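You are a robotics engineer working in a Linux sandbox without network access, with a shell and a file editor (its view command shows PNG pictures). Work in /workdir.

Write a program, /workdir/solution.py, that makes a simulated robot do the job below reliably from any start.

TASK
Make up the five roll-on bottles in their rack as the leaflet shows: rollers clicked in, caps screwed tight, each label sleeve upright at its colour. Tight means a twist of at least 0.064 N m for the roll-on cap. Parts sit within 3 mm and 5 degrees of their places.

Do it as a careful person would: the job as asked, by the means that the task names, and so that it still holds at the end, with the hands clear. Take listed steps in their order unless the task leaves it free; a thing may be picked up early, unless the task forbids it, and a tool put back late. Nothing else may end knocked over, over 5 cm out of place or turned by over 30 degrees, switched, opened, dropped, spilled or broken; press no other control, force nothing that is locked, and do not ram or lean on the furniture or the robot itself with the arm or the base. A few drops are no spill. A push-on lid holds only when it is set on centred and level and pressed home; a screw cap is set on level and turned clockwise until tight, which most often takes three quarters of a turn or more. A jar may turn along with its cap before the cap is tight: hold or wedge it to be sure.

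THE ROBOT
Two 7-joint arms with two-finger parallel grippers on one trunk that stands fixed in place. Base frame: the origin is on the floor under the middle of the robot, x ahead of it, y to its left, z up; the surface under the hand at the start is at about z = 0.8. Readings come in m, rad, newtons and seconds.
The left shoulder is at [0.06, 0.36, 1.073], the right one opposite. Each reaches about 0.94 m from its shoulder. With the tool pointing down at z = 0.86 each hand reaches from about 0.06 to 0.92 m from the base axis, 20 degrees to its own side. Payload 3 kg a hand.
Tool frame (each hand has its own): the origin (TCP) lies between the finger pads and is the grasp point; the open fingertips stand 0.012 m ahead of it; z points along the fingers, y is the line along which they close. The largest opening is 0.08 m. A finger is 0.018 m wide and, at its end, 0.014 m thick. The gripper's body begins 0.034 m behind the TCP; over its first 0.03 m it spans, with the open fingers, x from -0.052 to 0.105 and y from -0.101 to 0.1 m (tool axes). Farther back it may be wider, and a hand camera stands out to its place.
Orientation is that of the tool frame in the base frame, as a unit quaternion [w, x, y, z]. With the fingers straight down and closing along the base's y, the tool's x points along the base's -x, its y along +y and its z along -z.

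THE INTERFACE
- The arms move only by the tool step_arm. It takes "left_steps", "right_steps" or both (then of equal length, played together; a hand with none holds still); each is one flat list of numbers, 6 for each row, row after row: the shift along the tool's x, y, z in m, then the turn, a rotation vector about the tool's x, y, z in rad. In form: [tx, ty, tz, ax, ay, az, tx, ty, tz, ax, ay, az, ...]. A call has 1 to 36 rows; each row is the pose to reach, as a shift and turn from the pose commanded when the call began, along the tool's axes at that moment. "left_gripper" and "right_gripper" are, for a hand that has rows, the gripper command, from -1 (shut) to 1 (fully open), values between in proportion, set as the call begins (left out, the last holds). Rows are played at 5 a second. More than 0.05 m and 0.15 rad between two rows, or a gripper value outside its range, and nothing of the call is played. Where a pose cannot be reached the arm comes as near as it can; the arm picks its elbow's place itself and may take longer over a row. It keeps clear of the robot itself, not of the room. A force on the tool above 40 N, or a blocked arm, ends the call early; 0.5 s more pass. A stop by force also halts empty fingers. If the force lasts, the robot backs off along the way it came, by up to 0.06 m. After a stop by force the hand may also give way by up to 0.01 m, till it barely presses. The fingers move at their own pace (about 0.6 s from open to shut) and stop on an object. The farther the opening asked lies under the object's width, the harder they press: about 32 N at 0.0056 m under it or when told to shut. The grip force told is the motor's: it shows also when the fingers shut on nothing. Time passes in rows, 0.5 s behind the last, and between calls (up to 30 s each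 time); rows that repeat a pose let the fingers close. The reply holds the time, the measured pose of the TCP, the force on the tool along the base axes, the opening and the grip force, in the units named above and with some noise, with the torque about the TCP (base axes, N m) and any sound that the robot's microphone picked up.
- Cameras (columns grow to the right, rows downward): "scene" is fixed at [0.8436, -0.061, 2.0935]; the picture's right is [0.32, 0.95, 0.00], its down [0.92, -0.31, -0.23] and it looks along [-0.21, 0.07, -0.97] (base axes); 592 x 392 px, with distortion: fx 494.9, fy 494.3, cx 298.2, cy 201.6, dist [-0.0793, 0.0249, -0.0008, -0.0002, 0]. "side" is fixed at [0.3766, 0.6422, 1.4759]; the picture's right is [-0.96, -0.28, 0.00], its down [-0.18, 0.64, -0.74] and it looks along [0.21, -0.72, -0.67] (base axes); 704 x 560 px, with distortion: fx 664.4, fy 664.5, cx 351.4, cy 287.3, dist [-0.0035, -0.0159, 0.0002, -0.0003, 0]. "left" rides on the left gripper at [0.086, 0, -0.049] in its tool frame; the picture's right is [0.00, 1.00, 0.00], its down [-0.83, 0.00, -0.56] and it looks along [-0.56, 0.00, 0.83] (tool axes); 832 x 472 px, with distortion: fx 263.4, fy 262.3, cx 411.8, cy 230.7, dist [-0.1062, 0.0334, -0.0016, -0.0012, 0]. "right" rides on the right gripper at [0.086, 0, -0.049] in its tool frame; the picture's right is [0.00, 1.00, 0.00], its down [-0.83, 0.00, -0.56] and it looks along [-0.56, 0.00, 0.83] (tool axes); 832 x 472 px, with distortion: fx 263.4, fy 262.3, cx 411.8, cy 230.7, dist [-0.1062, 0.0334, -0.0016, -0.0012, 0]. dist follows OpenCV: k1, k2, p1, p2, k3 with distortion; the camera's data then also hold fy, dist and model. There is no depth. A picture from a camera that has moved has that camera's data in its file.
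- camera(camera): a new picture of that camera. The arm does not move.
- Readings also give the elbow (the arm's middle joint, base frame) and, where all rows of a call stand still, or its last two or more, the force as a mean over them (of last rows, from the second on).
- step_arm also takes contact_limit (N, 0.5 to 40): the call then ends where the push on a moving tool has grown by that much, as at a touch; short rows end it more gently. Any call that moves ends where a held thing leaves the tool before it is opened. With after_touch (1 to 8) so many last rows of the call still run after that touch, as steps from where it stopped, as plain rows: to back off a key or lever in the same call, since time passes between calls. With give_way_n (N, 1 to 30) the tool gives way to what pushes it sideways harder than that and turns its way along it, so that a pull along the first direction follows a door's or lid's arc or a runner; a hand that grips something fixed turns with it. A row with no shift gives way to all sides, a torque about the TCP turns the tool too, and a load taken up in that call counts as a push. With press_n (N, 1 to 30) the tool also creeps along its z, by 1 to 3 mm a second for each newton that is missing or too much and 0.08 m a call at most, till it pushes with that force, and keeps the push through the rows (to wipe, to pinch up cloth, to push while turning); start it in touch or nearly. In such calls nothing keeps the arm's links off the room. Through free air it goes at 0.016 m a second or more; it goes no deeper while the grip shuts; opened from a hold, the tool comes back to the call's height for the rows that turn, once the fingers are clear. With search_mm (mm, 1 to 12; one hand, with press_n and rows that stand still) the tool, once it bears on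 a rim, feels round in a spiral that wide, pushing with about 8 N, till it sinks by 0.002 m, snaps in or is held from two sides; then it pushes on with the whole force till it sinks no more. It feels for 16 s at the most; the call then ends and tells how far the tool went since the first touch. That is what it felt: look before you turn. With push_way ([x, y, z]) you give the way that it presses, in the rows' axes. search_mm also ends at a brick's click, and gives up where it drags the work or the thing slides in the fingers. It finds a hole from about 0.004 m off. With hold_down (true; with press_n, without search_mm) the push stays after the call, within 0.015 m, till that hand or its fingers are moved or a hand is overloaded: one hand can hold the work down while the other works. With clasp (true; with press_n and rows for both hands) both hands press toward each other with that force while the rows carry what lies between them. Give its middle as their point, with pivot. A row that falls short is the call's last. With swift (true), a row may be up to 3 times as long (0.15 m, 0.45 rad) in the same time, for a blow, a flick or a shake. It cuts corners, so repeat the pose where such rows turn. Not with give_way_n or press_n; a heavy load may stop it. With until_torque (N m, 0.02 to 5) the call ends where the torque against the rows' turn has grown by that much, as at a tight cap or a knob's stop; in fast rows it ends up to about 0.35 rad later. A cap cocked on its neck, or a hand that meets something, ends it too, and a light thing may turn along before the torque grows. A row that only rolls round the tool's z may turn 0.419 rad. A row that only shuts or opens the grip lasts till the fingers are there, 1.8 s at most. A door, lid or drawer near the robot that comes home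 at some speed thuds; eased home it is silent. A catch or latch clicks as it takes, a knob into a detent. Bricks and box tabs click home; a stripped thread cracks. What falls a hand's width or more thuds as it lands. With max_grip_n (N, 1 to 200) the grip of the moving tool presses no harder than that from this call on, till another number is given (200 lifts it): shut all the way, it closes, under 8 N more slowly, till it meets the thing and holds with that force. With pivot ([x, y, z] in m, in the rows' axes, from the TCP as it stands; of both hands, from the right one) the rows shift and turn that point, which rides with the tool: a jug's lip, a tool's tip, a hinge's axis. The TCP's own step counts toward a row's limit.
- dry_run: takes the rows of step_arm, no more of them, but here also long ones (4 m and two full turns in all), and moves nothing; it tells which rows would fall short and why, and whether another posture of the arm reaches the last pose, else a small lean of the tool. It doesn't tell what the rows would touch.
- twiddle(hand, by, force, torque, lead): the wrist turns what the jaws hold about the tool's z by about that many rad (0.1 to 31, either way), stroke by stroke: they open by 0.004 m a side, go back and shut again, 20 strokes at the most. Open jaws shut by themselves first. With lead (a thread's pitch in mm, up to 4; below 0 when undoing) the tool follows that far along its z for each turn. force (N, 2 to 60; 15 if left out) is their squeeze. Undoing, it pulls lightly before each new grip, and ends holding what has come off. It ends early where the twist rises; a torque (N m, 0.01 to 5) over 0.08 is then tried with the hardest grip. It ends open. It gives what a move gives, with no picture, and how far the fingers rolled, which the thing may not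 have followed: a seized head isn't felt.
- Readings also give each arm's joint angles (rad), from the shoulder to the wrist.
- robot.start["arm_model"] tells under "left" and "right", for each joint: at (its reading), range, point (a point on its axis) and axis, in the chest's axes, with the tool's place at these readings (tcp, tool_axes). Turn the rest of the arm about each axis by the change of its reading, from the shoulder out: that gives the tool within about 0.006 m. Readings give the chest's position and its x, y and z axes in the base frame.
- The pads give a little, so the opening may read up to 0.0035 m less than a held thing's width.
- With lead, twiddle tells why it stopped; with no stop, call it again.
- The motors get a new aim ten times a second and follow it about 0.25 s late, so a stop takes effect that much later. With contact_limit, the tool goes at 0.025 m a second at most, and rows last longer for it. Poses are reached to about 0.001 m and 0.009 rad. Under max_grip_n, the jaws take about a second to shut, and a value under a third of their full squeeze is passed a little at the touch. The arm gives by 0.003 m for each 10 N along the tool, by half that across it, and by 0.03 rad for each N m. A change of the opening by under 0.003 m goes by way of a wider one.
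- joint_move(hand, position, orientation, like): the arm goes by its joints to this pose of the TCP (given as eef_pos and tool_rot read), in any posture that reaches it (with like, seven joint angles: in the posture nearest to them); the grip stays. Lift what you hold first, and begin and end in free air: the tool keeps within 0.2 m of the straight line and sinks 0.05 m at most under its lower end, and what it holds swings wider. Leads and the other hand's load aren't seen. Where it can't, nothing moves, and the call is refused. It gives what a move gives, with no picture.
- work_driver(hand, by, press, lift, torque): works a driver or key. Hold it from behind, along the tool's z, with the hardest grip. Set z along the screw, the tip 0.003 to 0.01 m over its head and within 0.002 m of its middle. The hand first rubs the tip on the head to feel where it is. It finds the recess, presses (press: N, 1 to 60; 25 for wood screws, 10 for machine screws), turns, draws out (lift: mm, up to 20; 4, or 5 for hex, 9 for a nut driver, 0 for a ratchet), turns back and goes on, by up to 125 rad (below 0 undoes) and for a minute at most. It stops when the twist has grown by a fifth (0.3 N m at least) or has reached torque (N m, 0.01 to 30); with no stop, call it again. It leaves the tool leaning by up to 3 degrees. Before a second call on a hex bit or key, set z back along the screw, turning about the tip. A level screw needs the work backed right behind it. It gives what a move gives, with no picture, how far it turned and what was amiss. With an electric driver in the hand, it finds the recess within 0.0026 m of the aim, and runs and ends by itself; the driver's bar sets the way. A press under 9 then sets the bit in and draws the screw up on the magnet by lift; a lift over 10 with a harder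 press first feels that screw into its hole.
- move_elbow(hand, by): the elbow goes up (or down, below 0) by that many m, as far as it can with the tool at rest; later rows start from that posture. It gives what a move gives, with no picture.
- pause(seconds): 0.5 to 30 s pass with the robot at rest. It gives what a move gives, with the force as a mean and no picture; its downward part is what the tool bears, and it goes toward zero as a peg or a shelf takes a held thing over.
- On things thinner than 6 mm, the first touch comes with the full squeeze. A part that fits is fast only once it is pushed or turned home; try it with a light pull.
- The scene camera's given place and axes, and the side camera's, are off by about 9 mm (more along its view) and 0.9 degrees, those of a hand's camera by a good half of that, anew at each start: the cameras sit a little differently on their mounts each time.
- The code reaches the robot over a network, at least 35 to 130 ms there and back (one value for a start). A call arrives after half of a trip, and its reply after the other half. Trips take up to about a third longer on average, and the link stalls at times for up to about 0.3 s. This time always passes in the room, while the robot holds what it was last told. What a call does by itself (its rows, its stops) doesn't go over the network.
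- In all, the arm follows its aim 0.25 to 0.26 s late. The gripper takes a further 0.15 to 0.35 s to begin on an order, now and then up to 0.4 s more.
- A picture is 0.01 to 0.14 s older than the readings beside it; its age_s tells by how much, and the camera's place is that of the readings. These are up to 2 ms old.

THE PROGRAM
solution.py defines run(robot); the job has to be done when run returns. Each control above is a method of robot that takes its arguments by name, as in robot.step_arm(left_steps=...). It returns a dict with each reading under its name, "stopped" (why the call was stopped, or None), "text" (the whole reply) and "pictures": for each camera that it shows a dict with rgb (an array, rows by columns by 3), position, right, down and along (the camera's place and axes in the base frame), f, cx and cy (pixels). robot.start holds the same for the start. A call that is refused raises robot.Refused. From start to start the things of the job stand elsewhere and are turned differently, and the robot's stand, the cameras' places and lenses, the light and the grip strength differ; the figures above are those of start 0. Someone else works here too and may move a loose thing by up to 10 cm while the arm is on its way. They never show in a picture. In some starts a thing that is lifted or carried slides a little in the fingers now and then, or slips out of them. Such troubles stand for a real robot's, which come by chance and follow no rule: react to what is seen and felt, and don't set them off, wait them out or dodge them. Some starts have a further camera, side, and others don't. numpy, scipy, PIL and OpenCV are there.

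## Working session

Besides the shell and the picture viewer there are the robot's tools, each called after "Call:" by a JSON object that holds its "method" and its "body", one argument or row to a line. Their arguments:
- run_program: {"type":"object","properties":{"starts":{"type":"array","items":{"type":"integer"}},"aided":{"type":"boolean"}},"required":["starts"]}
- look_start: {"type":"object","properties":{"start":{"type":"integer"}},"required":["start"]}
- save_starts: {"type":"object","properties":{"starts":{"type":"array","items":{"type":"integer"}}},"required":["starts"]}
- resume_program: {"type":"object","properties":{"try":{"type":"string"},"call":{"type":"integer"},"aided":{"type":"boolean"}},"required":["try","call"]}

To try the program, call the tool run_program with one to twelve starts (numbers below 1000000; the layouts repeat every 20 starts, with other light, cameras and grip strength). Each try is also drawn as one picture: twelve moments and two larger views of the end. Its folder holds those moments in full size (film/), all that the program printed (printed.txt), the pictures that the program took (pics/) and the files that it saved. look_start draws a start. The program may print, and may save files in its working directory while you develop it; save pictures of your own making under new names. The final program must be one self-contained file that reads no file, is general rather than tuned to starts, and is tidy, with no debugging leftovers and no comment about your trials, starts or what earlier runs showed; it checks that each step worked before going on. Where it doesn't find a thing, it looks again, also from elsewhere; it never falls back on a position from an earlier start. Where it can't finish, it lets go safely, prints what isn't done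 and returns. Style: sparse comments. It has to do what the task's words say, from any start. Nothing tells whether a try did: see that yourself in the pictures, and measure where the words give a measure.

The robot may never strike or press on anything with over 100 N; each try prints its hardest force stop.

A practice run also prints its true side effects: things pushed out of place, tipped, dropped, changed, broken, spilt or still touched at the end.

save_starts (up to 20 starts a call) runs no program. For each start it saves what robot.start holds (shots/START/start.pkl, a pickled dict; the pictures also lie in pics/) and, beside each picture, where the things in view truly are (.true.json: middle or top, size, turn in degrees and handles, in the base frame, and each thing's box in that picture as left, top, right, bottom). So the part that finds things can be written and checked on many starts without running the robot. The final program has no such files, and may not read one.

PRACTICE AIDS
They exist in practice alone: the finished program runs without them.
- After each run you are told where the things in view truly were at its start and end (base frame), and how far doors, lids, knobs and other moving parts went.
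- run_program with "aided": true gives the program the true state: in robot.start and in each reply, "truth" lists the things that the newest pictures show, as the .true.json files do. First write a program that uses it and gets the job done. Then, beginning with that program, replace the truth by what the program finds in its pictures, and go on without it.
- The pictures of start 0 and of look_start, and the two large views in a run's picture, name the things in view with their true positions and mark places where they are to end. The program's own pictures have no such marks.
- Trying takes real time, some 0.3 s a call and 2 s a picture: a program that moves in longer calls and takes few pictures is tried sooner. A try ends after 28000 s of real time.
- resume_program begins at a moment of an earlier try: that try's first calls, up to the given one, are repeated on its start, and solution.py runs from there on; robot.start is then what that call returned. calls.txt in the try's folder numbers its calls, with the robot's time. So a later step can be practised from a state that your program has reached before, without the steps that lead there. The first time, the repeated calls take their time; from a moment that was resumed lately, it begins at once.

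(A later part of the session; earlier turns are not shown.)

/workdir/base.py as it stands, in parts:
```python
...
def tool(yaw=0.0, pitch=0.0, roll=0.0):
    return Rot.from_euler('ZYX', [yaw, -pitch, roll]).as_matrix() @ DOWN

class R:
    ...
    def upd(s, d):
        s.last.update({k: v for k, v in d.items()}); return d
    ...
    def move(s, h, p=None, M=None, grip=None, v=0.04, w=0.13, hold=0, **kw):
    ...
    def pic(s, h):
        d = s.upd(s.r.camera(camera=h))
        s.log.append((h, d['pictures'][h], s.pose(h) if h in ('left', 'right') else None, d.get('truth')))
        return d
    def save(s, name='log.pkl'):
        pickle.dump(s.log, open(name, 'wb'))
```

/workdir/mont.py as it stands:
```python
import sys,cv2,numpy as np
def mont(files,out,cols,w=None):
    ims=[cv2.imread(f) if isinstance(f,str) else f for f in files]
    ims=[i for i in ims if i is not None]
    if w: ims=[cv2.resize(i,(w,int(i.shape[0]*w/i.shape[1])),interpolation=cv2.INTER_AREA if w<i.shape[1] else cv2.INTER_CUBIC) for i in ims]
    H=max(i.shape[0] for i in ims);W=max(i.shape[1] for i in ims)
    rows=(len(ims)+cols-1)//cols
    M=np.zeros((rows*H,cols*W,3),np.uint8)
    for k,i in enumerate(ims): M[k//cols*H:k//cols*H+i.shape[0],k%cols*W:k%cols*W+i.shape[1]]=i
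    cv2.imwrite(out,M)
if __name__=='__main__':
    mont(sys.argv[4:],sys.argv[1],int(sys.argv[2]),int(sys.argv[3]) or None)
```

View /workdir/tmp/a.png

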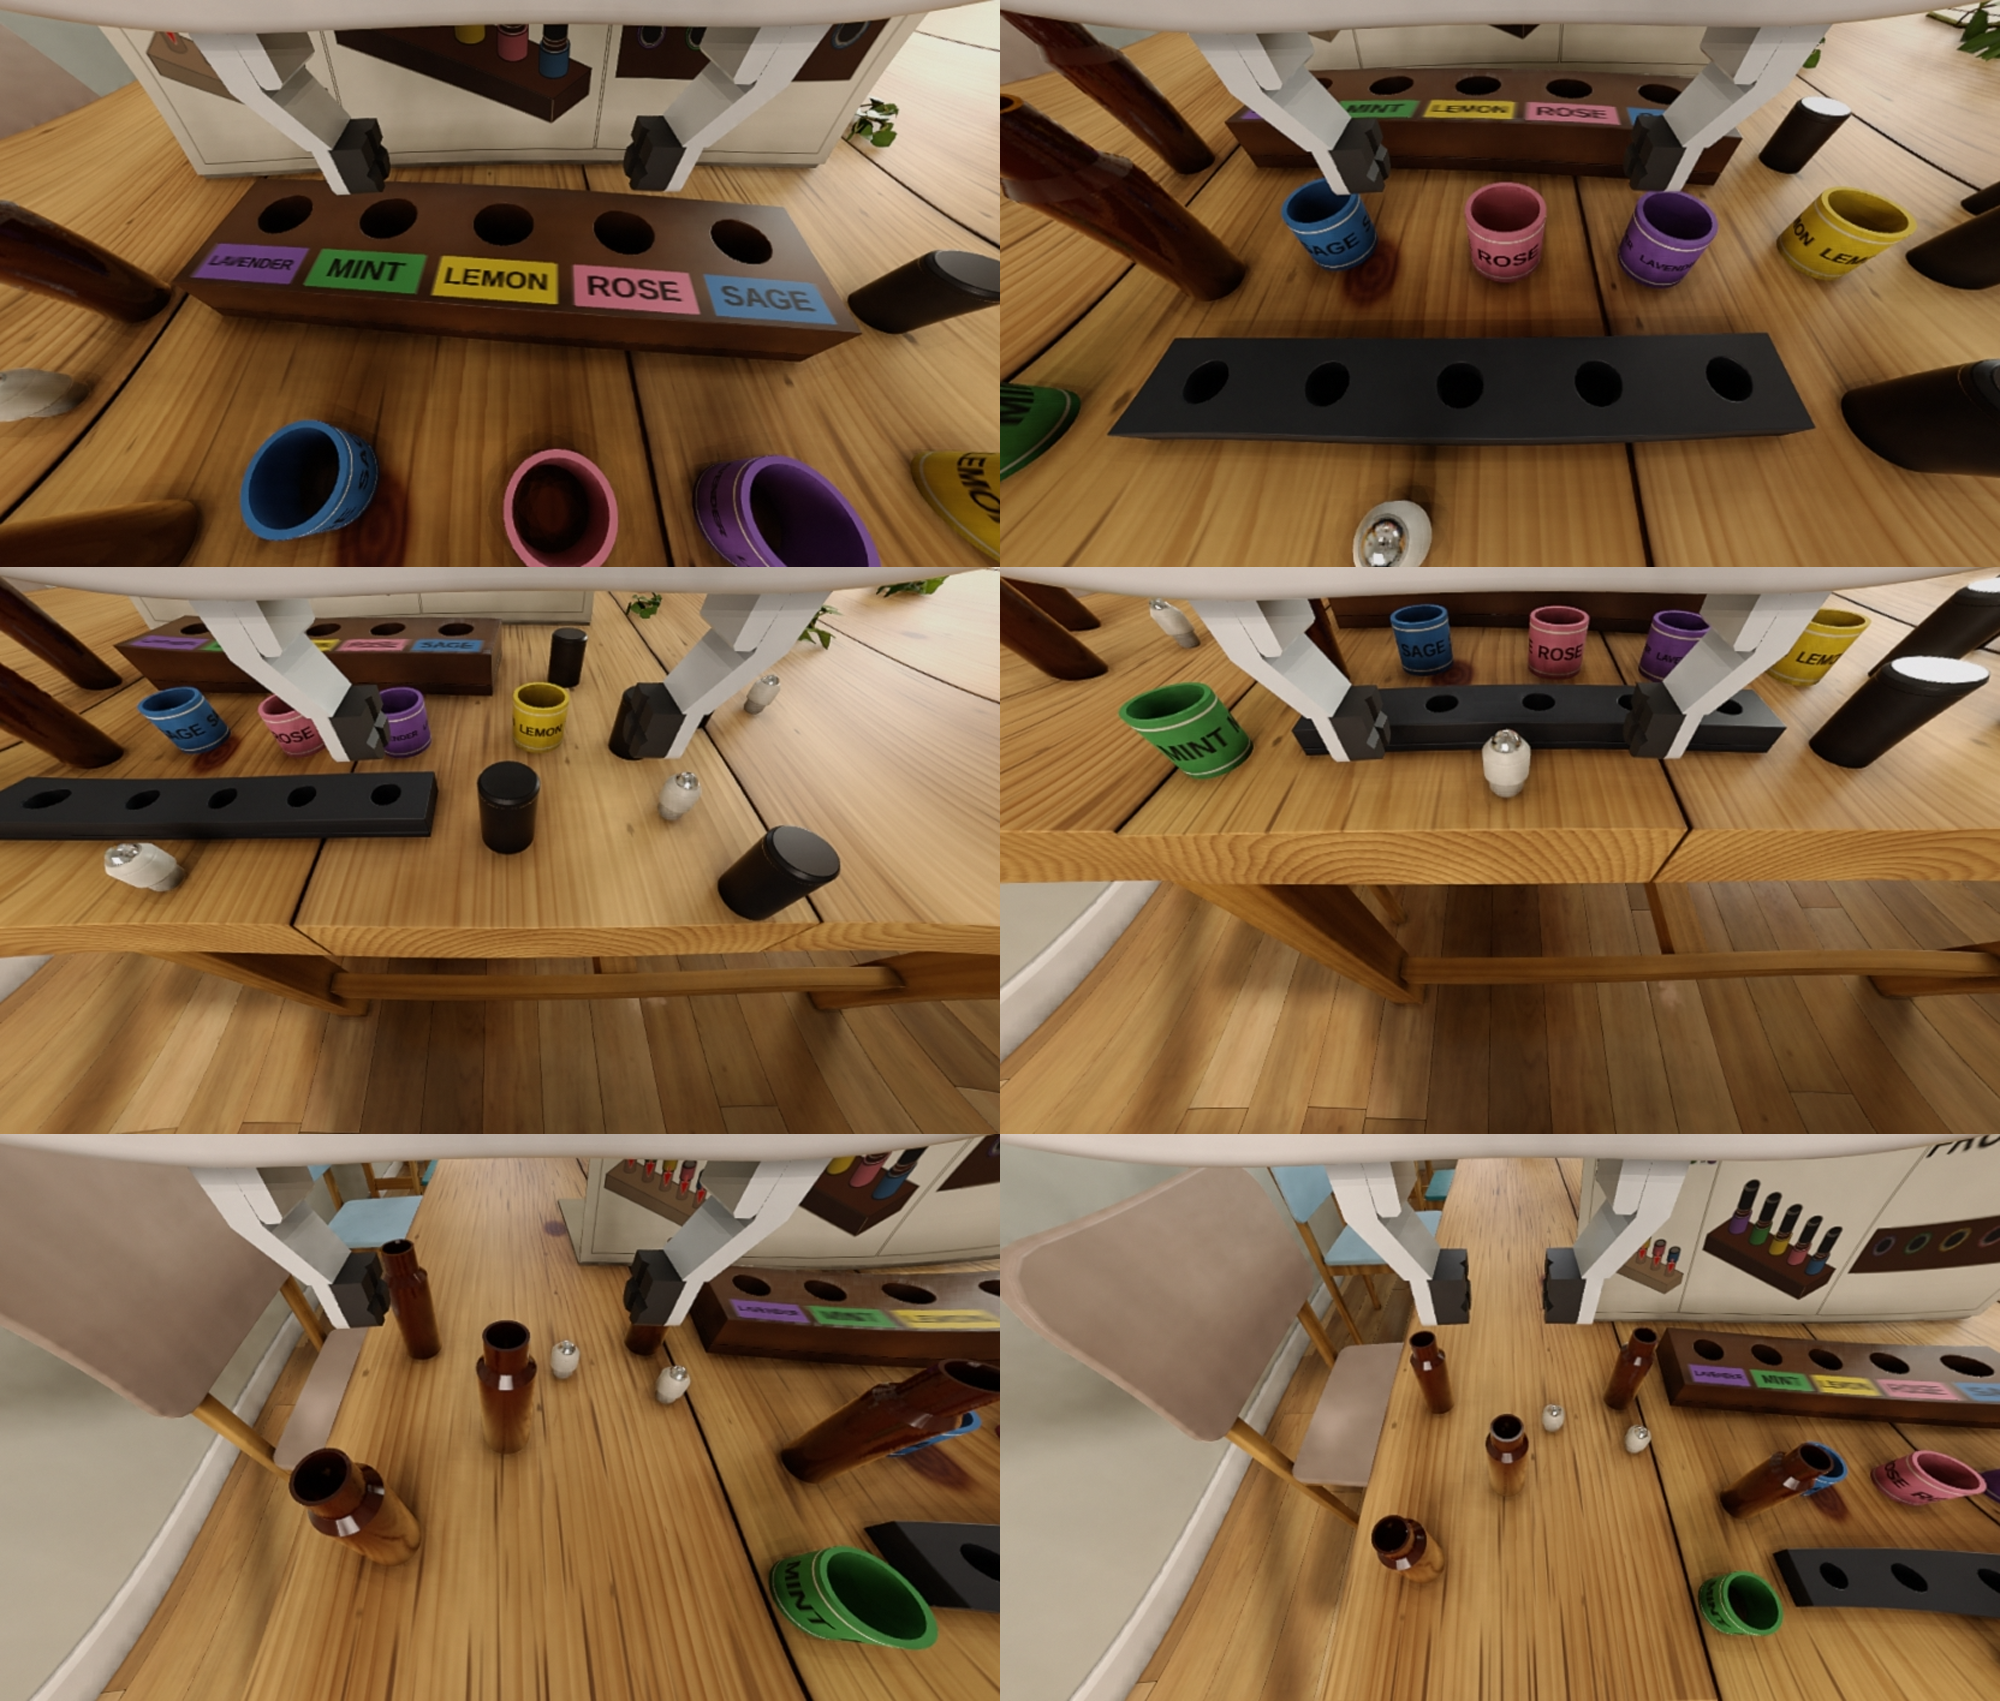

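```bash
cd /workdir; python3 - <<'E'
import pickle,numpy as np
D=np.diag([-1.,1,-1])
for s in range(0,20,3):
    d=pickle.load(open(f'shots/{s}/start.pkl','rb'))
    for h in ('left','right'):
        p=d['pictures'][h]
        print(s,h,np.round(D@(p['position']-d[h+'_eef_pos']),4),D@p['right'],D@p['along'],p['f'],p['fy'],p['cx'],p['cy'],p['dist'])
E
cat > ba0.py <<'E'
import pickle,numpy as np,cv2,sys
from scipy.spatial.transform import Rotation as Rot
from scipy.optimize import least_squares
L=pickle.load(open(sys.argv[1],'rb'))
def KD(p): return np.array([[p['f'],0,p['cx']],[0,p['fy'],p['cy']],[0,0,1]]),np.array(p['dist'])
def pose(p,c):
    M=np.array([p['right'],p['down'],p['along']]).T
    u,_,vt=np.linalg.svd(M);M=u@vt
    return p['position']+M@c[:3],M@Rot.from_rotvec(c[3:6]).as_matrix()
def proj(p,c,X):
    o,M=pose(p,c);Y=(X-o)@M;z=np.maximum(Y[...,2],1e-3);x=Y[...,0]/z;y=Y[...,1]/z
    k1,k2,p1,p2,_=p['dist'];r=x*x+y*y;g=1+k1*r+k2*r*r
    return np.stack([p['f']*(x*g+2*p1*x*y+p2*(r+2*x*x))+p['cx'],p['fy']*(y*g+p1*(r+2*y*y)+2*p2*x*y)+p['cy']],-1)
def rays(p,c,uv):
    K,D=KD(p)
    if len(c)>6:
        K=K.copy();K[0,0]+=c[6];K[1,1]+=c[7];K[0,2]+=c[8];K[1,2]+=c[9];D=D.copy();D[:2]+=c[10:12]
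    n=cv2.undistortPointsIter(uv.reshape(-1,1,2).astype(float),K,D,None,None,(3,50,1e-10)).reshape(-1,2)
    o,M=pose(p,c);d=np.c_[n,np.ones(len(n))]@M.T
    return o,d/np.linalg.norm(d,axis=1,keepdims=True)
out={}
for h in ('left','right'):
    P=[l[1] for l in L if l[0]==h]
    xs=np.arange(.45,.85,.0007);ys=np.arange(-.3,.35,.0007)
    G=np.stack(np.meshgrid(xs,ys,indexing='ij'),-1);G=np.dstack([G,np.full(G.shape[:2],.8)])
    sift=cv2.SIFT_create(contrastThreshold=0.02);F=[]
    for p in P:
        uv=proj(p,np.zeros(6),G).astype(np.float32)
        im=cv2.remap(cv2.cvtColor(p['rgb'],cv2.COLOR_RGB2GRAY),uv[...,0],uv[...,1],cv2.INTER_CUBIC)
        m=((uv[...,0]>5)&(uv[...,0]<826)&(uv[...,1]>5)&(uv[...,1]<300)).astype(np.uint8)
        k,d=sift.detectAndCompute(im,m);q=np.array([a.pt for a in k])-0.25
        X=np.c_[xs[0]+q[:,1]*.0007,ys[0]+q[:,0]*.0007,np.full(len(q),.8)]
        F.append((proj(p,np.zeros(6),X),d,X))
    pairs=[]
    for i in range(len(P)):
        for j in range(i):
            mm=cv2.BFMatcher().knnMatch(F[i][1],F[j][1],k=2)
            g=np.array([(a.queryIdx,a.trainIdx) for a,b in mm if a.distance<.7*b.distance and np.linalg.norm(F[i][2][a.queryIdx]-F[j][2][a.trainIdx])<.02]).reshape(-1,2)
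            if len(g)>8: g=g[::max(1,len(g)//60)];pairs.append((i,j,F[i][0][g[:,0]],F[j][0][g[:,1]]))
    def res(x):
        r=[]
        for i,j,a,b in pairs:
            o,d=rays(P[i],x[1:],a);o2,d2=rays(P[j],x[1:],b)
            A=o+d*((x[0]-o[2])/d[:,2:]);B=o2+d2*((x[0]-o2[2])/d2[:,2:])
            r.append((A-B)[:,:2].ravel()*1000)
        return np.concatenate(r)
    for n in (6,12):
        x=np.r_[.8,np.zeros(n)]
        for fs in (3,.4):
            s=least_squares(res,x,loss='cauchy',f_scale=fs,x_scale='jac');x=s.x
        print(h,len(s.fun),np.round(x,4),np.median(abs(s.fun)))
        out.setdefault(h,x[1:])
pickle.dump(out,open('tmp/cal0.pkl','wb'))
E
time python3 ba0.py runs/004_start0/log.pkl
```

```text
0 left [ 0.0865  0.0006 -0.0495] [-3.0e-04  1.0e+00 -1.2e-03] [-5.625e-01  8.000e-04  8.267e-01] 263.4 262.3 411.8 230.7 [-0.1062  0.0334 -0.0016 -0.0012  0.    ]
0 right [ 0.0865  0.0003 -0.0491] [-3.e-04  1.e+00 -1.e-03] [-5.625e-01  7.000e-04  8.268e-01] 263.4 262.3 411.8 230.7 [-0.1062  0.0334 -0.0016 -0.0012  0.    ]
3 left [ 0.0863  0.0006 -0.0491] [-2.0e-04  1.0e+00  1.6e-03] [-0.5627 -0.0015  0.8266] 263.4 262.3 411.8 230.7 [-0.1062  0.0334 -0.0016 -0.0012  0.    ]
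3 right [ 0.0864  0.0004 -0.0489] [-3.0e-04  1.0e+00  1.4e-03] [-0.5623 -0.0014  0.8269] 263.4 262.3 411.8 230.7 [-0.1062  0.0334 -0.0016 -0.0012  0.    ]
6 left [ 0.0862  0.0007 -0.0495] [ 1.0e-04  1.0e+00 -2.4e-03] [-0.5615  0.0021  0.8275] 263.4 262.3 411.8 230.7 [-0.1062  0.0334 -0.0016 -0.0012  0.    ]
6 right [ 0.0867  0.0001 -0.0488] [ 1.0e-04  1.0e+00 -2.1e-03] [-0.5616  0.0019  0.8274] 263.4 262.3 411.8 230.7 [-0.1062  0.0334 -0.0016 -0.0012  0.    ]
9 left [ 0.0866  0.0006 -0.0494] [2.0e-04 1.0e+00 1.7e-03] [-0.5632 -0.0013  0.8263] 263.4 262.3 411.8 230.7 [-0.1062  0.0334 -0.0016 -0.0012  0.    ]
9 right [ 0.0867  0.0001 -0.0492] [0.     1.     0.0017] [-0.5632 -0.0014  0.8264] 263.4 262.3 411.8 230.7 [-0.1062  0.0334 -0.0016 -0.0012  0.    ]
12 left [ 0.0867  0.0001 -0.0491] [5.e-04 1.e+00 3.e-04] [-0.5621  0.      0.8271] 263.4 262.3 411.8 230.7 [-0.1062  0.0334 -0.0016 -0.0012  0.    ]
12 right [ 0.0865 -0.0002 -0.0492] [7.e-04 1.e+00 7.e-04] [-5.625e-01 -1.000e-04  8.268e-01] 263.4 262.3 411.8 230.7 [-0.1062  0.0334 -0.0016 -0.0012  0.    ]
15 left [ 0.0858 -0.0007 -0.0493] [ 1.3e-03  1.0e+00 -1.0e-04] [-5.621e-01  8.000e-04  8.271e-01] 263.4 262.3 411.8 230.7 [-0.1062  0.0334 -0.0016 -0.0012  0.    ]
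15 right [ 0.0856 -0.0001 -0.049 ] [1.5e-03 1.0e+00 3.0e-04] [-5.620e-01  6.000e-04  8.271e-01] 263.4 262.3 411.8 230.7 [-0.1062  0.0334 -0.0016 -0.0012  0.    ]
18 left [ 0.0865 -0.0009 -0.0497] [1.9e-03 1.0e+00 3.0e-04] [-0.5618  0.0009  0.8272] 263.4 262.3 411.8 230.7 [-0.1062  0.0334 -0.0016 -0.0012  0.    ]
18 right [ 0.086  -0.0007 -0.049 ] [1.7e-03 1.0e+00 4.0e-04] [-5.619e-01  6.000e-04  8.273e-01] 263.4 262.3 411.8 230.7 [-0.1062  0.0334 -0.0016 -0.0012  0.    ]
left 7808 [ 0.7755  0.0008 -0.0132  0.0167  0.0048  0.0052  0.0062] 1.1623938649778232
left 7808 [ 7.8210e-01 -1.0000e-04 -1.0100e-02  1.1000e-02  6.8000e-03  4.0000e-03
  6.4000e-03  7.3500e-02  6.7570e-01 -1.3911e+00 -1.1268e+00  8.0000e-04
 -1.0000e-04] 1.0759783012426472
right 4146 [ 0.8378 -0.0016  0.0078 -0.0161  0.     -0.0042  0.0044] 0.2942902780120882
right 4146 [ 8.4000e-01 -1.6000e-03  9.0000e-03 -1.7600e-02  2.0000e-04 -5.0000e-03
  4.4000e-03 -9.8270e-01 -1.0151e+00 -1.1140e-01 -8.7300e-02  1.3600e-02
 -1.6600e-02] 0.2974452068106731
real	0m10.625s
user	0m17.524s
sys	0m0.407s
```

```bash
cd /workdir; cat base.py > solution.py; cat >> solution.py <<'E'

def run(robot):
    r = R(robot)
    f=open('out.txt','w')
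    def pr(tag,d,h='left'):
        print(tag,d['time'],d[h+'_eef_pos'],d[h+'_tool_rot'],d[h+'_contact_force'],d[h+'_torque'],file=f,flush=True)
    r.move('right', [0.45, -0.45, 1.1])
    pr('move',r.move('left',[0.7,0.05,0.95],tool()))
    for i in range(3): pr('pause',r.upd(robot.pause(seconds=0.5)))
    for i in range(4): pr('zero',r.upd(robot.step_arm(left_steps=[0]*6)))
    for i in range(5): pr('+.2mm y',r.upd(robot.step_arm(left_steps=[0,.0002,0,0,0,0])))
    for i in range(5): pr('-.2mm y',r.upd(robot.step_arm(left_steps=[0,-.0002,0,0,0,0])))
    for i in range(4): pr('5mm z',r.upd(robot.step_arm(left_steps=[0,0,.005,0,0,0])))
    for i in range(3): pr('5mm z cl',r.upd(robot.step_arm(left_steps=[0,0,.005,0,0,0],contact_limit=3)))
    for i in range(2): pr('15mm z cl',r.upd(robot.step_arm(left_steps=[0,0,.005,0,0,0,0,0,.01,0,0,0,0,0,.015,0,0,0],contact_limit=3)))
    for i in range(3):
        pr('-30mm z',r.upd(robot.step_arm(left_steps=[0,0,-.03,0,0,0])))
        pr('pause',r.upd(robot.pause(seconds=0.5)))
    for i in range(3):
        pr('30mm x, hold',r.upd(robot.step_arm(left_steps=[.03,0,0,0,0,0]*4)))
    for i in range(4): pr('servo',r.move('left',[0.7,0.05,0.95],tool()))
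    def shot(h,p,yaw=0,pitch=0,roll=0):
        r.move(h, p, tool(yaw,pitch,roll)); d=r.upd(robot.pause(seconds=0.5))
        c = r.pic(h)['pictures'][h]
    for h,y in (('left',.05),('right',-.05)):
        for p,yaw,pi,ro in (([.72,0,1.0],0,0,0),([.72,.1,.93],0,0,0),([.72,-.1,.93],0,0,0),([.72,0,.93],.7,0,0),([.72,0,.93],1.5,0,0),([.72,0,.93],0,-.5,0),([.72,0,.95],0,0,.4),([.72,0,.95],0,0,-.4),([.72,0,.93],-.7,0,0),([.72,0,.93],-1.5,0,0),([.72,0,.9],0,0,0)):
            shot(h,p,yaw,pi,ro)
        r.move(h,[.5,.45*np.sign(y),1.1],tool())
    r.save()
E
```

```text
(no output)
```

Call:
{"method": "run_program", "body": {
  "starts": [0],
  "aided": true
}}

```text
start 0: the program ran to its end; ended at 120 s after 109 calls; force stops 0; side effects: none; picture: runs/005_start0/film.png
truly, at the start (base frame, m): bottle rack middle [0.71, 0.001, 0.814], turned -95.0 degrees; roll-on bottle middle [0.606, 0.111, 0.834], turned 7.0 degrees; purple label sleeve middle [0.614, -0.076, 0.813], turned -91.0 degrees; roll-on bottle middle [0.572, 0.317, 0.834], turned -3.0 degrees; green label sleeve middle [0.546, 0.143, 0.813], turned 60.0 degrees; roll-on bottle middle [0.697, 0.177, 0.834], turned -48.0 degrees; yellow label sleeve middle [0.618, -0.152, 0.813], turned -88.0 degrees; roll-on bottle middle [0.626, 0.267, 0.834], turned -54.0 degrees; pink label sleeve middle [0.618, -0.014, 0.813], turned -83.0 degrees; roll-on bottle middle [0.694, 0.32, 0.834], turned 174.0 degrees; blue label sleeve middle [0.625, 0.058, 0.813], turned -81.0 degrees; roller insert middle [0.521, 0.013, 0.812], turned -92.0 degrees; roll-on cap middle [0.545, -0.134, 0.816], turned -62.0 degrees; roller insert middle [0.671, 0.233, 0.812], turned -124.0 degrees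; roll-on cap middle [0.514, -0.233, 0.816], turned 37.0 degrees; roller insert middle [0.652, 0.174, 0.812], turned -43.0 degrees
truly, at the end (base frame, m): bottle rack middle [0.71, 0.001, 0.814], turned -95.0 degrees; roll-on bottle middle [0.606, 0.111, 0.834], turned 7.0 degrees; purple label sleeve middle [0.614, -0.076, 0.813], turned -91.0 degrees; roll-on bottle middle [0.572, 0.317, 0.834], turned -3.0 degrees; green label sleeve middle [0.546, 0.143, 0.813], turned 60.0 degrees; roll-on bottle middle [0.697, 0.177, 0.834], turned -48.0 degrees; yellow label sleeve middle [0.618, -0.152, 0.813], turned -88.0 degrees; roll-on bottle middle [0.626, 0.267, 0.834], turned -54.0 degrees; pink label sleeve middle [0.618, -0.014, 0.813], turned -83.0 degrees; roll-on bottle middle [0.694, 0.32, 0.834], turned 174.0 degrees; blue label sleeve middle [0.625, 0.058, 0.813], turned -81.0 degrees; roller insert middle [0.521, 0.013, 0.812], turned -92.0 degrees; roll-on cap middle [0.545, -0.134, 0.816], turned -62.0 degrees; roller insert middle [0.671, 0.233, 0.812], turned -124.0 degrees; roll-on cap middle [0.514, -0.233, 0.816], turned 37.0 degrees; roller insert middle [0.652, 0.174, 0.812], turned -43.0 degrees
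```

```bash
cd /workdir; cat runs/005_start0/out.txt
```

```text
move 3.4 [0.699, 0.049, 0.9504] [0.0, 0.0, 1.0, 0.0] [-0.7, -0.3, 1.5] [-0.01, 0.01, 0.0]
pause 4.5 [0.699, 0.0495, 0.95] [0.0, 0.0, 1.0, 0.0] [-0.1, -0.5, 0.3] [0.03, -0.01, -0.01]
pause 5.6 [0.699, 0.0495, 0.9499] [0.0, 0.0, 1.0, 0.0] [-0.7, -0.5, 0.5] [0.0, 0.02, -0.01]
pause 6.7 [0.699, 0.0495, 0.9499] [0.0, 0.0, 1.0, 0.0] [0.2, -0.9, 0.2] [0.04, -0.04, 0.03]
zero 7.5 [0.699, 0.0495, 0.9499] [0.0, 0.0, 1.0, 0.0] [0.4, 0.3, 0.0] [0.01, 0.02, -0.04]
zero 8.3 [0.699, 0.0495, 0.9499] [0.0, 0.0, 1.0, 0.0] [0.0, 0.4, 0.3] [0.0, -0.02, -0.03]
zero 9.1 [0.699, 0.0495, 0.9499] [0.0, 0.0, 1.0, 0.0] [-1.0, 0.5, -0.1] [0.0, 0.01, 0.01]
zero 9.8 [0.699, 0.0495, 0.9499] [0.0, 0.0, 1.0, 0.0] [-0.6, 1.2, 0.6] [-0.02, 0.01, 0.03]
+.2mm y 10.7 [0.699, 0.0495, 0.9499] [0.0, 0.0, 1.0, 0.0] [0.4, -0.3, -0.8] [0.0, -0.02, 0.03]
+.2mm y 11.4 [0.6994, 0.0504, 0.9498] [0.0, 0.0, 1.0, 0.0] [0.8, -0.8, -0.4] [0.01, 0.0, 0.0]
+.2mm y 12.2 [0.6993, 0.0503, 0.9499] [0.0, 0.0, 1.0, 0.0] [0.6, 0.0, -0.1] [0.01, 0.02, 0.0]
+.2mm y 13.1 [0.6993, 0.0503, 0.9499] [0.0, 0.0, 1.0, 0.0] [0.7, 0.2, 0.4] [0.03, 0.0, 0.0]
+.2mm y 13.8 [0.6993, 0.0503, 0.9499] [0.0, 0.0, 1.0, 0.0] [0.8, 0.4, -0.9] [-0.01, -0.02, 0.01]
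-.2mm y 14.7 [0.6993, 0.0503, 0.9499] [0.0, 0.0, 1.0, 0.0] [-0.2, -0.2, -0.5] [0.01, 0.0, 0.0]
-.2mm y 15.4 [0.6993, 0.0503, 0.9499] [0.0, 0.0, 1.0, 0.0] [-1.0, 0.2, -0.1] [-0.01, -0.03, 0.02]
-.2mm y 16.3 [0.7, 0.05, 0.9501] [0.0, 0.0, 1.0, 0.0] [-0.7, -0.6, 0.1] [0.02, 0.01, -0.02]
-.2mm y 17.1 [0.7, 0.0501, 0.9501] [0.0, 0.0, 1.0, 0.0] [-0.3, 0.7, -0.3] [0.04, 0.0, 0.01]
-.2mm y 17.9 [0.7, 0.0501, 0.9501] [0.0, 0.0, 1.0, 0.0] [-0.7, 0.6, 0.4] [0.0, 0.04, -0.02]
5mm z 18.7 [0.6998, 0.0503, 0.945] [0.0, 0.0, 1.0, 0.0] [0.5, 0.3, 0.3] [0.0, 0.0, 0.01]
5mm z 19.5 [0.6999, 0.05, 0.9402] [0.0, 0.0, 1.0, 0.0] [0.4, -1.1, 1.1] [0.04, -0.01, 0.02]
5mm z 20.2 [0.6999, 0.0498, 0.9354] [0.0, 0.0, 1.0, 0.0] [-0.8, 0.0, 0.5] [-0.02, -0.03, -0.02]
5mm z 21.1 [0.7003, 0.0495, 0.93] [0.0, 0.0, 1.0, 0.0] [-0.2, 0.5, 0.4] [-0.01, 0.0, 0.05]
5mm z cl 21.9 [0.7001, 0.0498, 0.9247] [0.0, 0.0, 1.0, 0.0] [-0.9, -0.5, 0.2] [0.02, 0.0, 0.02]
5mm z cl 22.6 [0.7003, 0.0499, 0.9202] [0.0, 0.0, 1.0, 0.0] [-0.1, -0.7, 0.1] [-0.01, -0.04, 0.02]
5mm z cl 23.4 [0.7002, 0.0497, 0.915] [0.0, 0.0, 1.0, 0.0] [-0.3, 0.6, 0.3] [0.02, 0.01, 0.0]
15mm z cl 24.6 [0.7001, 0.0495, 0.9002] [0.0, 0.0, 1.0, 0.0] [-1.1, -0.5, -0.2] [0.0, 0.01, 0.0]
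15mm z cl 25.8 [0.6992, 0.0497, 0.8851] [0.0, 0.0, 1.0, 0.0] [-0.1, -0.1, 0.9] [0.04, -0.02, 0.0]
-30mm z 26.8 [0.6991, 0.0497, 0.9158] [0.0, 0.0, 1.0, 0.0] [-0.1, -1.0, -0.1] [0.01, -0.04, -0.01]
pause 27.9 [0.6992, 0.0496, 0.9155] [0.0, 0.0, 1.0, 0.0] [0.1, 0.0, -0.1] [0.01, -0.03, 0.03]
-30mm z 28.7 [0.6988, 0.0503, 0.9448] [0.0, 0.0, 1.0, 0.0] [0.3, 0.4, -0.4] [0.02, 0.02, 0.01]
pause 29.8 [0.6989, 0.0501, 0.9451] [0.0, 0.0, 1.0, 0.0] [0.1, -0.2, 0.1] [0.0, 0.0, 0.01]
-30mm z 30.6 [0.6997, 0.0498, 0.9752] [0.0, 0.0, 1.0, 0.0] [0.3, -0.2, -0.1] [0.0, 0.02, 0.0]
pause 31.8 [0.6996, 0.0496, 0.9754] [0.0, 0.0, 1.0, 0.0] [0.0, 0.6, 0.1] [0.03, 0.0, -0.04]
30mm x, hold 33.2 [0.6691, 0.0499, 0.9755] [0.0, 0.0, 1.0, 0.0] [-0.3, -0.2, 0.4] [0.04, -0.03, -0.01]
30mm x, hold 34.6 [0.6393, 0.05, 0.9752] [0.0, 0.0, 1.0, 0.0] [0.2, -0.6, 0.6] [0.0, 0.01, 0.01]
30mm x, hold 36.0 [0.6092, 0.0494, 0.9757] [0.0, 0.0, 1.0, 0.0] [-0.2, -0.5, -0.1] [-0.01, -0.01, -0.02]
servo 37.2 [0.7008, 0.05, 0.9492] [-0.001, 0.0, 1.0, 0.0] [-0.4, -0.9, -0.5] [0.02, -0.02, -0.02]
servo 38.0 [0.6995, 0.0505, 0.9502] [0.0, 0.0, 1.0, 0.0] [0.7, -0.5, -0.1] [-0.03, -0.01, -0.05]
servo 38.8 [0.7003, 0.0501, 0.9499] [0.0, 0.0, 1.0, 0.0] [0.3, -0.2, 0.0] [0.0, 0.01, -0.04]
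servo 39.6 [0.7003, 0.0501, 0.9501] [0.0, 0.0, 1.0, 0.0] [-0.5, -0.6, -0.3] [0.0, 0.04, 0.02]
```

```bash
cd /workdir; python3 ba0.py runs/005_start0/log.pkl; python3 - <<'E'
import pickle,numpy as np
from scipy.spatial.transform import Rotation as Rot
from scipy.optimize import least_squares
np.set_printoptions(suppress=True,precision=3,linewidth=150)
L=pickle.load(open('runs/005_start0/log.pkl','rb'))
for h in ('left','right'):
    S=[l for l in L if l[0]==h]
    def res(x):
        r=[]
        for _,p,(P,M),_ in S:
            C=np.array([p['right'],p['down'],p['along']]).T
            B=Rot.from_rotvec(x[9:12]).as_matrix()
            o=B@(P-[.72,0,.93]+M@x[:3])+[.72,0,.93]+x[6:9]
            r+=list((o-p['position'])*1e3)+list(Rot.from_matrix((B@M@Rot.from_rotvec(x[3:6]).as_matrix()).T@C).as_rotvec()*1e2)
        return np.array(r)
    C0=np.array([[0,1,0],[-.827,0,-.562],[-.562,0,.827]]).T
    s=least_squares(res,np.r_[.086,0,-.049,Rot.from_matrix(C0).as_rotvec(),np.zeros(6)])
    print(h,s.x[:3]*1e3,s.x[6:]*1e3,s.fun.reshape(-1,6).std(0));print(np.round(Rot.from_rotvec(s.x[3:6]).as_matrix().T*1e3,1))
E
```

```text
left 6308 [ 8.287e-01  7.000e-04  1.200e-03 -3.800e-03  5.600e-03  4.100e-03
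  6.000e-03] 0.23987857450974426
left 6308 [ 8.2870e-01  5.0000e-04  1.3000e-03 -3.6000e-03  2.0000e-03  3.5000e-03
  6.1000e-03 -5.2520e-01 -6.9400e-01 -4.5020e-01  1.1145e+00  3.0000e-04
 -4.0000e-04] 0.2294270968277931
right 6628 [ 0.8283 -0.0017  0.0017 -0.0079 -0.002  -0.0036  0.0029] 0.19579493810360954
right 6628 [ 8.2830e-01 -1.8000e-03  1.6000e-03 -7.2000e-03 -2.3000e-03 -3.9000e-03
  2.9000e-03 -1.0251e+00 -1.0374e+00 -2.1240e-01 -1.3170e-01 -6.0000e-04
  2.0000e-04] 0.19665427879334355
left [ 86.157   0.007 -49.468] [-0.363  0.549 -0.005  1.073 -0.032  0.157] [0.089 0.113 0.123 0.094 0.073 0.042]
[[   0.  1000.     0. ]
 [-826.9    0.  -562.4]
 [-562.4   -0.   826.9]]
right [ 85.91    0.126 -48.537] [-0.542  0.077  0.556  0.485 -0.108  0.912] [0.111 0.099 0.153 0.084 0.063 0.062]
[[  -0.9 1000.    -0.2]
 [-826.9   -0.9 -562.3]
 [-562.3   -0.3  826.9]]
```

```bash
cd /workdir; cat > geo.py <<'E'
import pickle,numpy as np,cv2,sys
from scipy.spatial.transform import Rotation as Rot
from scipy.optimize import least_squares
from mont import mont
np.set_printoptions(suppress=True,precision=3,linewidth=170)
def pose(p,c):
    M=np.array([p['right'],p['down'],p['along']]).T
    u,_,vt=np.linalg.svd(M);M=u@vt
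    return p['position']+M@c[:3],M@Rot.from_rotvec(c[3:6]).as_matrix()
def proj(p,c,X):
    o,M=pose(p,c);Y=(X-o)@M;z=np.maximum(Y[...,2],1e-3);x=Y[...,0]/z;y=Y[...,1]/z
    k1,k2,p1,p2,_=p['dist'];r=x*x+y*y;g=1+k1*r+k2*r*r
    return np.stack([p['f']*(x*g+2*p1*x*y+p2*(r+2*x*x))+p['cx'],p['fy']*(y*g+p1*(r+2*y*y)+2*p2*x*y)+p['cy']],-1)
def warp(p,c,G):
    uv=proj(p,c,G).astype(np.float32)
    return cv2.remap(p['rgb'],uv[...,0],uv[...,1],cv2.INTER_CUBIC)[...,::-1].copy()
E
python3 - <<'E'
from geo import *
L=pickle.load(open('runs/005_start0/log.pkl','rb'));cal=pickle.load(open('tmp/cal0.pkl','rb'))
a=np.radians(-95);U=np.array([np.cos(a),np.sin(a),0]);V=np.array([-np.sin(a),np.cos(a),0])
u=np.arange(-700,700)*.0002;v=-np.arange(-250,250)*.0002
G=np.array([.71,.001,.828])+u[None,:,None]*U+v[:,None,None]*V
ims=[]
for i in (10,4):
    im=warp(L[i][1],cal[L[i][0]],G);im=(255*(im/255)**.6).astype(np.uint8)
    im[::50,::3]=255;im[::3,::50]=255;im[250]=(0,255,0);im[:,700]=(0,255,0)
    ims.append(im)
mont(ims,'tmp/a.png',1)
E
```

```text
(no output)
```

View /workdir/tmp/a.png

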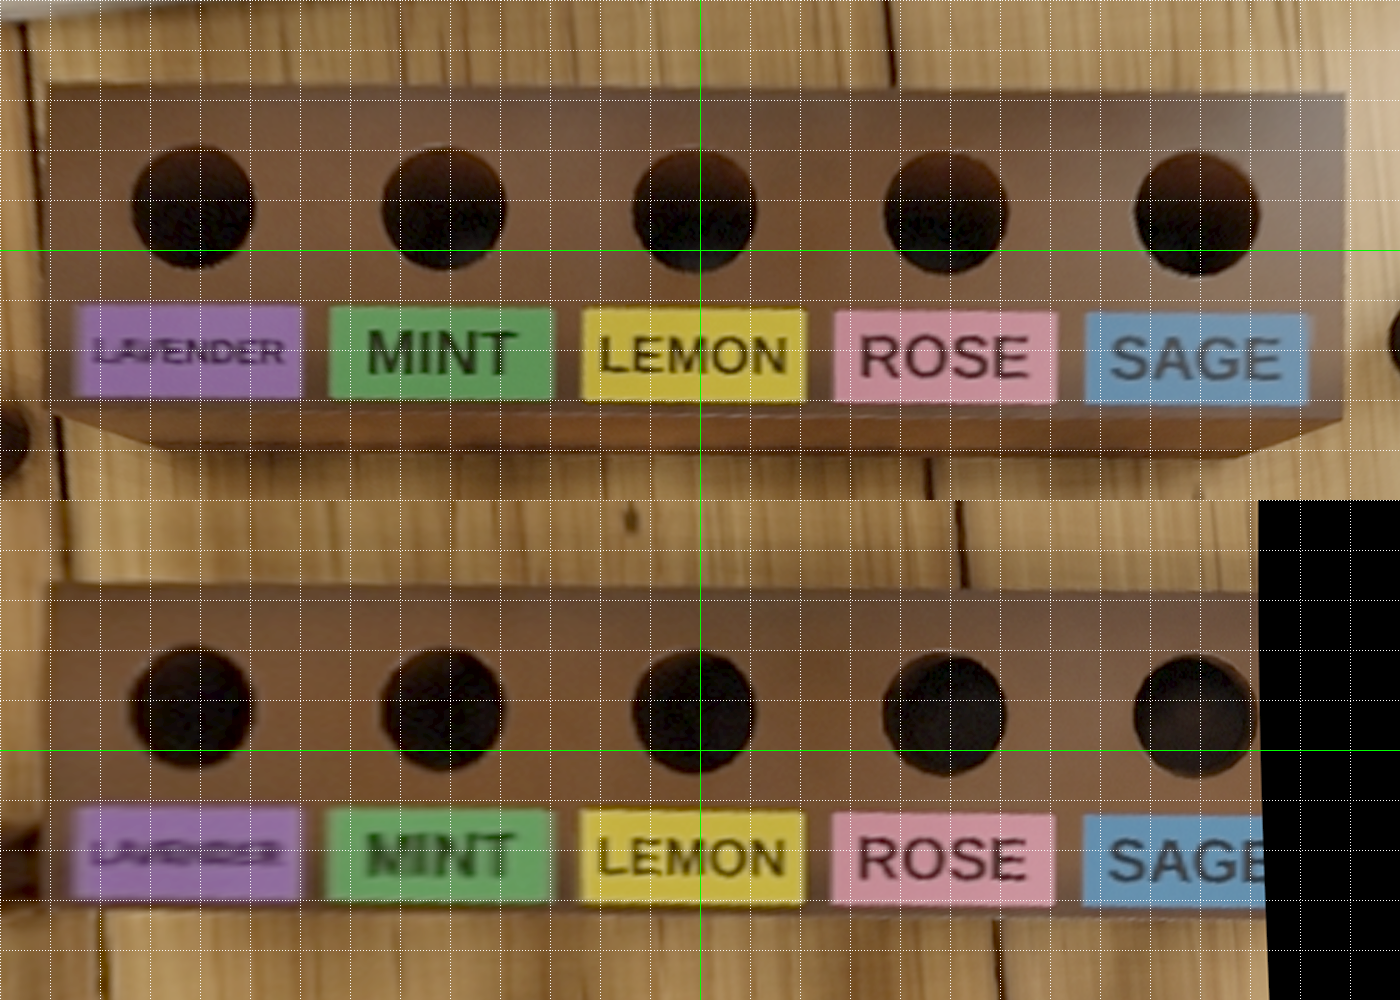

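```bash
cd /workdir; cat > rackfit0.py <<'E'
from geo import *
from scipy.ndimage import map_coordinates,gaussian_filter1d
L=pickle.load(open('runs/005_start0/log.pkl','rb'));cal=pickle.load(open('tmp/cal0.pkl','rb'))
def model(g):
    pitch,rh,lv,lw,lh,dz=g
    P=[];N=[];K=[]
    for k in range(-2,3):
        for t in np.arange(24)*np.pi/12:
            n=np.array([np.cos(t),np.sin(t),0]);P.append([k*pitch,0,0]+rh*n);N.append(n);K.append(0)
        for s in (-1,1):
            for t in np.linspace(-.85,.85,10): P.append([k*pitch+t*lw,lv+s*lh,dz]);N.append([0,-s,0]);K.append(1)
            for t in (-.75,-.6,.6,.75): P.append([k*pitch+s*lw,lv+t*lh,dz]);N.append([-s,0,0]);K.append(1)
    return np.array(P),np.array(N,float),np.array(K)
def world(x,g):
    P,N,K=model(g);R=Rot.from_euler('z',x[3]).as_matrix()
    return P@R.T+x[:3],N@R.T,K
def measure(p,c,P,N,w):
    uv=proj(p,c,P);T=np.cross(N,[0,0,1]);t=proj(p,c,P+T*1e-4)-uv;n=np.c_[-t[:,1],t[:,0]];n/=np.linalg.norm(n,axis=1,keepdims=True)
    n*=np.sign(((proj(p,c,P+N*1e-4)-uv)*n).sum(1))[:,None]
    s=np.arange(-w-2,w+2.01,.25);q=(uv[:,None]+s[None,:,None]*n[:,None]).astype(np.float32)
    pr=cv2.remap(p['rgb'].astype(np.float32).sum(2),q[...,0],q[...,1],cv2.INTER_CUBIC)
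    g=gaussian_filter1d(pr,2.5,axis=1,order=1);k=g[:,8:-8].argmax(1)+8;i=np.arange(len(k))
    a,b,d=g[i,k-1],g[i,k],g[i,k+1];off=s[k]+.25*np.clip(.5*(a-d)/(a-2*b+d-1e-9),-1,1)
    ok=(b>3)&(b>=a)&(b>=d)&(uv[:,0]>8)&(uv[:,0]<824)&(uv[:,1]>8)&(uv[:,1]<295)
    return uv+off[:,None]*n,n,ok
out={}
for h in ('left','right'):
    S=[l[1] for l in L if l[0]==h]
    x=np.r_[.718,.001,.828,np.radians(-95.4),cal[h],.05,.0124,-.029,.0225,.0093,0,0,0]
    for w in (3,2,2):
        P,N,K=world(x,x[10:16]);ms=[measure(p,x[4:10],P,N,w) for p in S]
        def res(x,sel=range(len(S))):
            P,N,K=world(x,x[10:16])
            return np.concatenate([(((proj(S[i],x[4:10],P)-ms[i][0])*ms[i][1]).sum(1)+x[16:18][K])[ms[i][2]] for i in sel])
        s=least_squares(res,x,loss='cauchy',f_scale=.3,x_scale='jac');x=s.x
    print(h,x[:3]*1e3,np.degrees(x[3]),x[4:10]*1e3,x[10:16]*1e3,x[16:],np.median(abs(s.fun)));out[h]=x[4:10]
    for i in range(len(S)):
        q=least_squares(lambda d:res(np.r_[x[:4]+d,x[4:]],[i]),np.zeros(4),loss='cauchy',f_scale=.3,x_scale='jac')
        print('  ',i,q.x*1e3,len(q.fun),round(np.median(abs(q.fun)),3))
pickle.dump(out,open('tmp/cal1.pkl','wb'))
E
python3 rackfit0.py
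```

```text
left [717.773   1.237 828.358] -95.4491105056152 [ 0.664  1.189 -3.764  5.974  4.184  6.184] [ 50.012  12.633 -28.977  22.077   8.961   0.372] [-0.159 -0.206] 0.14529101979699044
   0 [ 0.052  0.024 -0.08   0.327] 260 0.119
   1 [0.064 0.168 0.126 0.148] 260 0.121
   2 [ 0.065  0.058  0.132 -0.115] 260 0.111
   3 [-0.163 -0.15  -0.036  0.355] 257 0.098
   4 [ 0.023  0.073 -0.045 -0.636] 200 0.108
   5 [ 0.092 -0.114 -0.028  0.324] 219 0.065
   6 [ 0.018  0.055 -0.182  0.203] 238 0.079
   7 [-0.115 -0.148  0.157 -0.191] 259 0.106
   8 [-0.041 -0.068 -0.042 -0.438] 260 0.09
   9 [-0.044  0.013 -0.201 -0.736] 201 0.126
   10 [-0.069  0.116  0.095  0.147] 260 0.121
right [717.53    0.88  828.044] -95.47451552139333 [-1.525  1.675 -7.841 -2.134 -4.37   2.717] [ 50.03   12.629 -29.     22.116   9.01    0.348] [-0.371 -0.306] 0.11790142029778064
   0 [ 0.063 -0.091 -0.151  0.12 ] 260 0.094
   1 [-0.01  -0.12  -0.04  -0.064] 260 0.109
   2 [-0.099 -0.217  0.17   0.11 ] 260 0.093
   3 [-0.071 -0.019  0.04  -0.258] 259 0.082
   4 [-0.02  -0.019 -0.15  -0.112] 206 0.116
   5 [-0.01   0.077  0.068  0.027] 218 0.09
   6 [ 0.042  0.032 -0.052  0.345] 259 0.093
   7 [ 0.077  0.034 -0.037  0.42 ] 260 0.103
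   8 [ 0.103  0.178 -0.129 -0.125] 260 0.089
   9 [-0.105 -0.081 -0.291 -0.441] 210 0.094
   10 [-0.029 -0.012  0.121 -0.126] 260 0.118
```

```bash
cd /workdir; sed -e 's/^out={}/C0=np.array([[0,1,0],[-.8269,0,-.5624],[-.5624,0,.8269]]).T\nfor l in L:\n    P,M=l[2];l[1]["position"]=P+M@[.086,0,-.049];l[1]["right"],l[1]["down"],l[1]["along"]=(M@C0).T\nout={}/; s/cal1/cal2/' rackfit0.py > rackfit1.py; python3 rackfit1.py
```

```text
left [718.054   0.494 827.901] -95.43540928323156 [ 0.494  0.723 -4.385  4.109  4.893  6.32 ] [ 50.151  12.621 -29.071  22.112   8.966   0.404] [-0.088 -0.234] 0.18770339281603438
   0 [ 0.19  -0.088 -0.315  0.319] 260 0.115
   1 [ 0.018  0.039 -0.126  0.512] 260 0.125
   2 [-0.066  0.126 -0.158  0.257] 260 0.102
   3 [-0.237 -0.117 -0.226 -0.711] 257 0.104
   4 [ 0.04   0.018 -0.025 -0.642] 200 0.111
   5 [-0.139 -0.007  0.115  0.359] 219 0.075
   6 [ 0.166 -0.149 -0.262 -0.388] 238 0.083
   7 [0.164 0.156 0.271 0.988] 260 0.108
   8 [-0.086 -0.018  0.077  0.085] 260 0.089
   9 [-0.051  0.008 -0.021 -1.06 ] 201 0.117
   10 [ 0.127  0.132  0.131 -0.553] 260 0.118
right [718.008   0.704 827.839] -95.55568893155721 [-1.427  1.634 -7.756 -2.159 -4.619  4.305] [ 50.029  12.622 -29.004  22.094   8.999   0.336] [-0.364 -0.327] 0.12687996811739277
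   0 [ 0.07  -0.076 -0.377  0.37 ] 260 0.094
   1 [ 0.155  0.06  -0.08   0.058] 260 0.117
   2 [0.051 0.014 0.109 0.481] 260 0.09
   3 [-0.031 -0.076 -0.11  -0.127] 259 0.081
   4 [ 0.003 -0.097 -0.085 -0.331] 206 0.113
   5 [ 0.057  0.034 -0.045 -1.027] 218 0.086
   6 [-0.12  -0.025  0.189 -0.009] 258 0.098
   7 [-0.014 -0.05   0.033  0.777] 260 0.096
   8 [ 0.062 -0.006 -0.069 -1.079] 260 0.092
   9 [-0.166 -0.034 -0.107 -1.389] 211 0.103
   10 [-0.118  0.179  0.238  0.618] 260 0.105
```

```bash
cd /workdir; cat >> base.py <<'E'

class X(R):
    def __init__(s, robot):
        super().__init__(robot); s.f=open('out.txt','w')
    def pr(s,tag,h,d=None):
        d=d or s.last; P,M=s.pose(h)
        extra=[l for l in d['text'].split('\n') if not l.startswith(('time','left_','right_','chest','left joints','right joints'))]
        tr=[(t['name'][-6:],t['centre'],t['yaw'],t['tilt']) for t in d.get('truth') or [] if np.hypot(*(np.array(t['centre'])-P)[:2])<.02 and 'rack' not in t['name']]
        print(tag,d.get('time'),np.round(P*1e3,1),'yaw %.2f'%np.arctan2(-M[1,0],-M[0,0]),d[h+'_contact_force'],d[h+'_torque'][2],d[h+'_finger_gap'],d[h+'_gripper_force'],*extra,*tr,file=s.f,flush=True)
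    def servo(s,h,p,M=None):
        for i in range(4):
            s.move(h,p,M,hold=2)
            if np.linalg.norm((s.pose(h)[0]-p)[:2])<.00025: break
    def pick(s,h,xy,z,yaw=0,up=.97,w=.045):
        s.move(h,[*xy,up],tool(yaw),grip=w); s.servo(h,[*xy,z+.03],tool(yaw)); s.move(h,[*xy,z],tool(yaw),v=.01); s.pr('pre',h)
        s.move(h,grip=0,hold=4); s.pr('grip',h); s.move(h,[*xy,up],tool(yaw)); s.pr('lift',h)
def hole(k): return np.array([.71805-.00476*k,.00065-.04977*k])
E
cat base.py > solution.py; cat >> solution.py <<'E'

def run(robot):
    r = X(robot); h='left'
    r.move('right', [0.45, -0.45, 1.1])
    r.pick(h,(.697,.177),.843,0)
    H=hole(0)
    r.move(h,[*H,.97],tool()); r.servo(h,[*H,.877],tool()); r.pr('above',h); r.pic(h)
    for i in range(3):
        r.move(h,[*H,.84],tool(),v=.003,contact_limit=4); r.pr('down',h)
    r.move(h,grip=.04,hold=4); r.pr('open',h); r.move(h,[*H,.9]); r.pic(h); r.move(h,[*H,.97])
    r.pick(h,(.521,.013),.8145,0)
    r.move(h,[*H,.97],tool()); r.servo(h,[*H,.9],tool()); r.pr('above',h); r.pic(h)
    r.move(h,[*H,.86],tool(),v=.003,contact_limit=4); r.pr('down',h); r.pic(h)
    for i in range(8):
        r.upd(robot.step_arm(left_steps=[0,0,.001,0,0,0]*3)); r.pr('push',h)
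        if r.last['stopped']: break
    r.pic(h)
    r.save()
E
```

```text
(no output)
```

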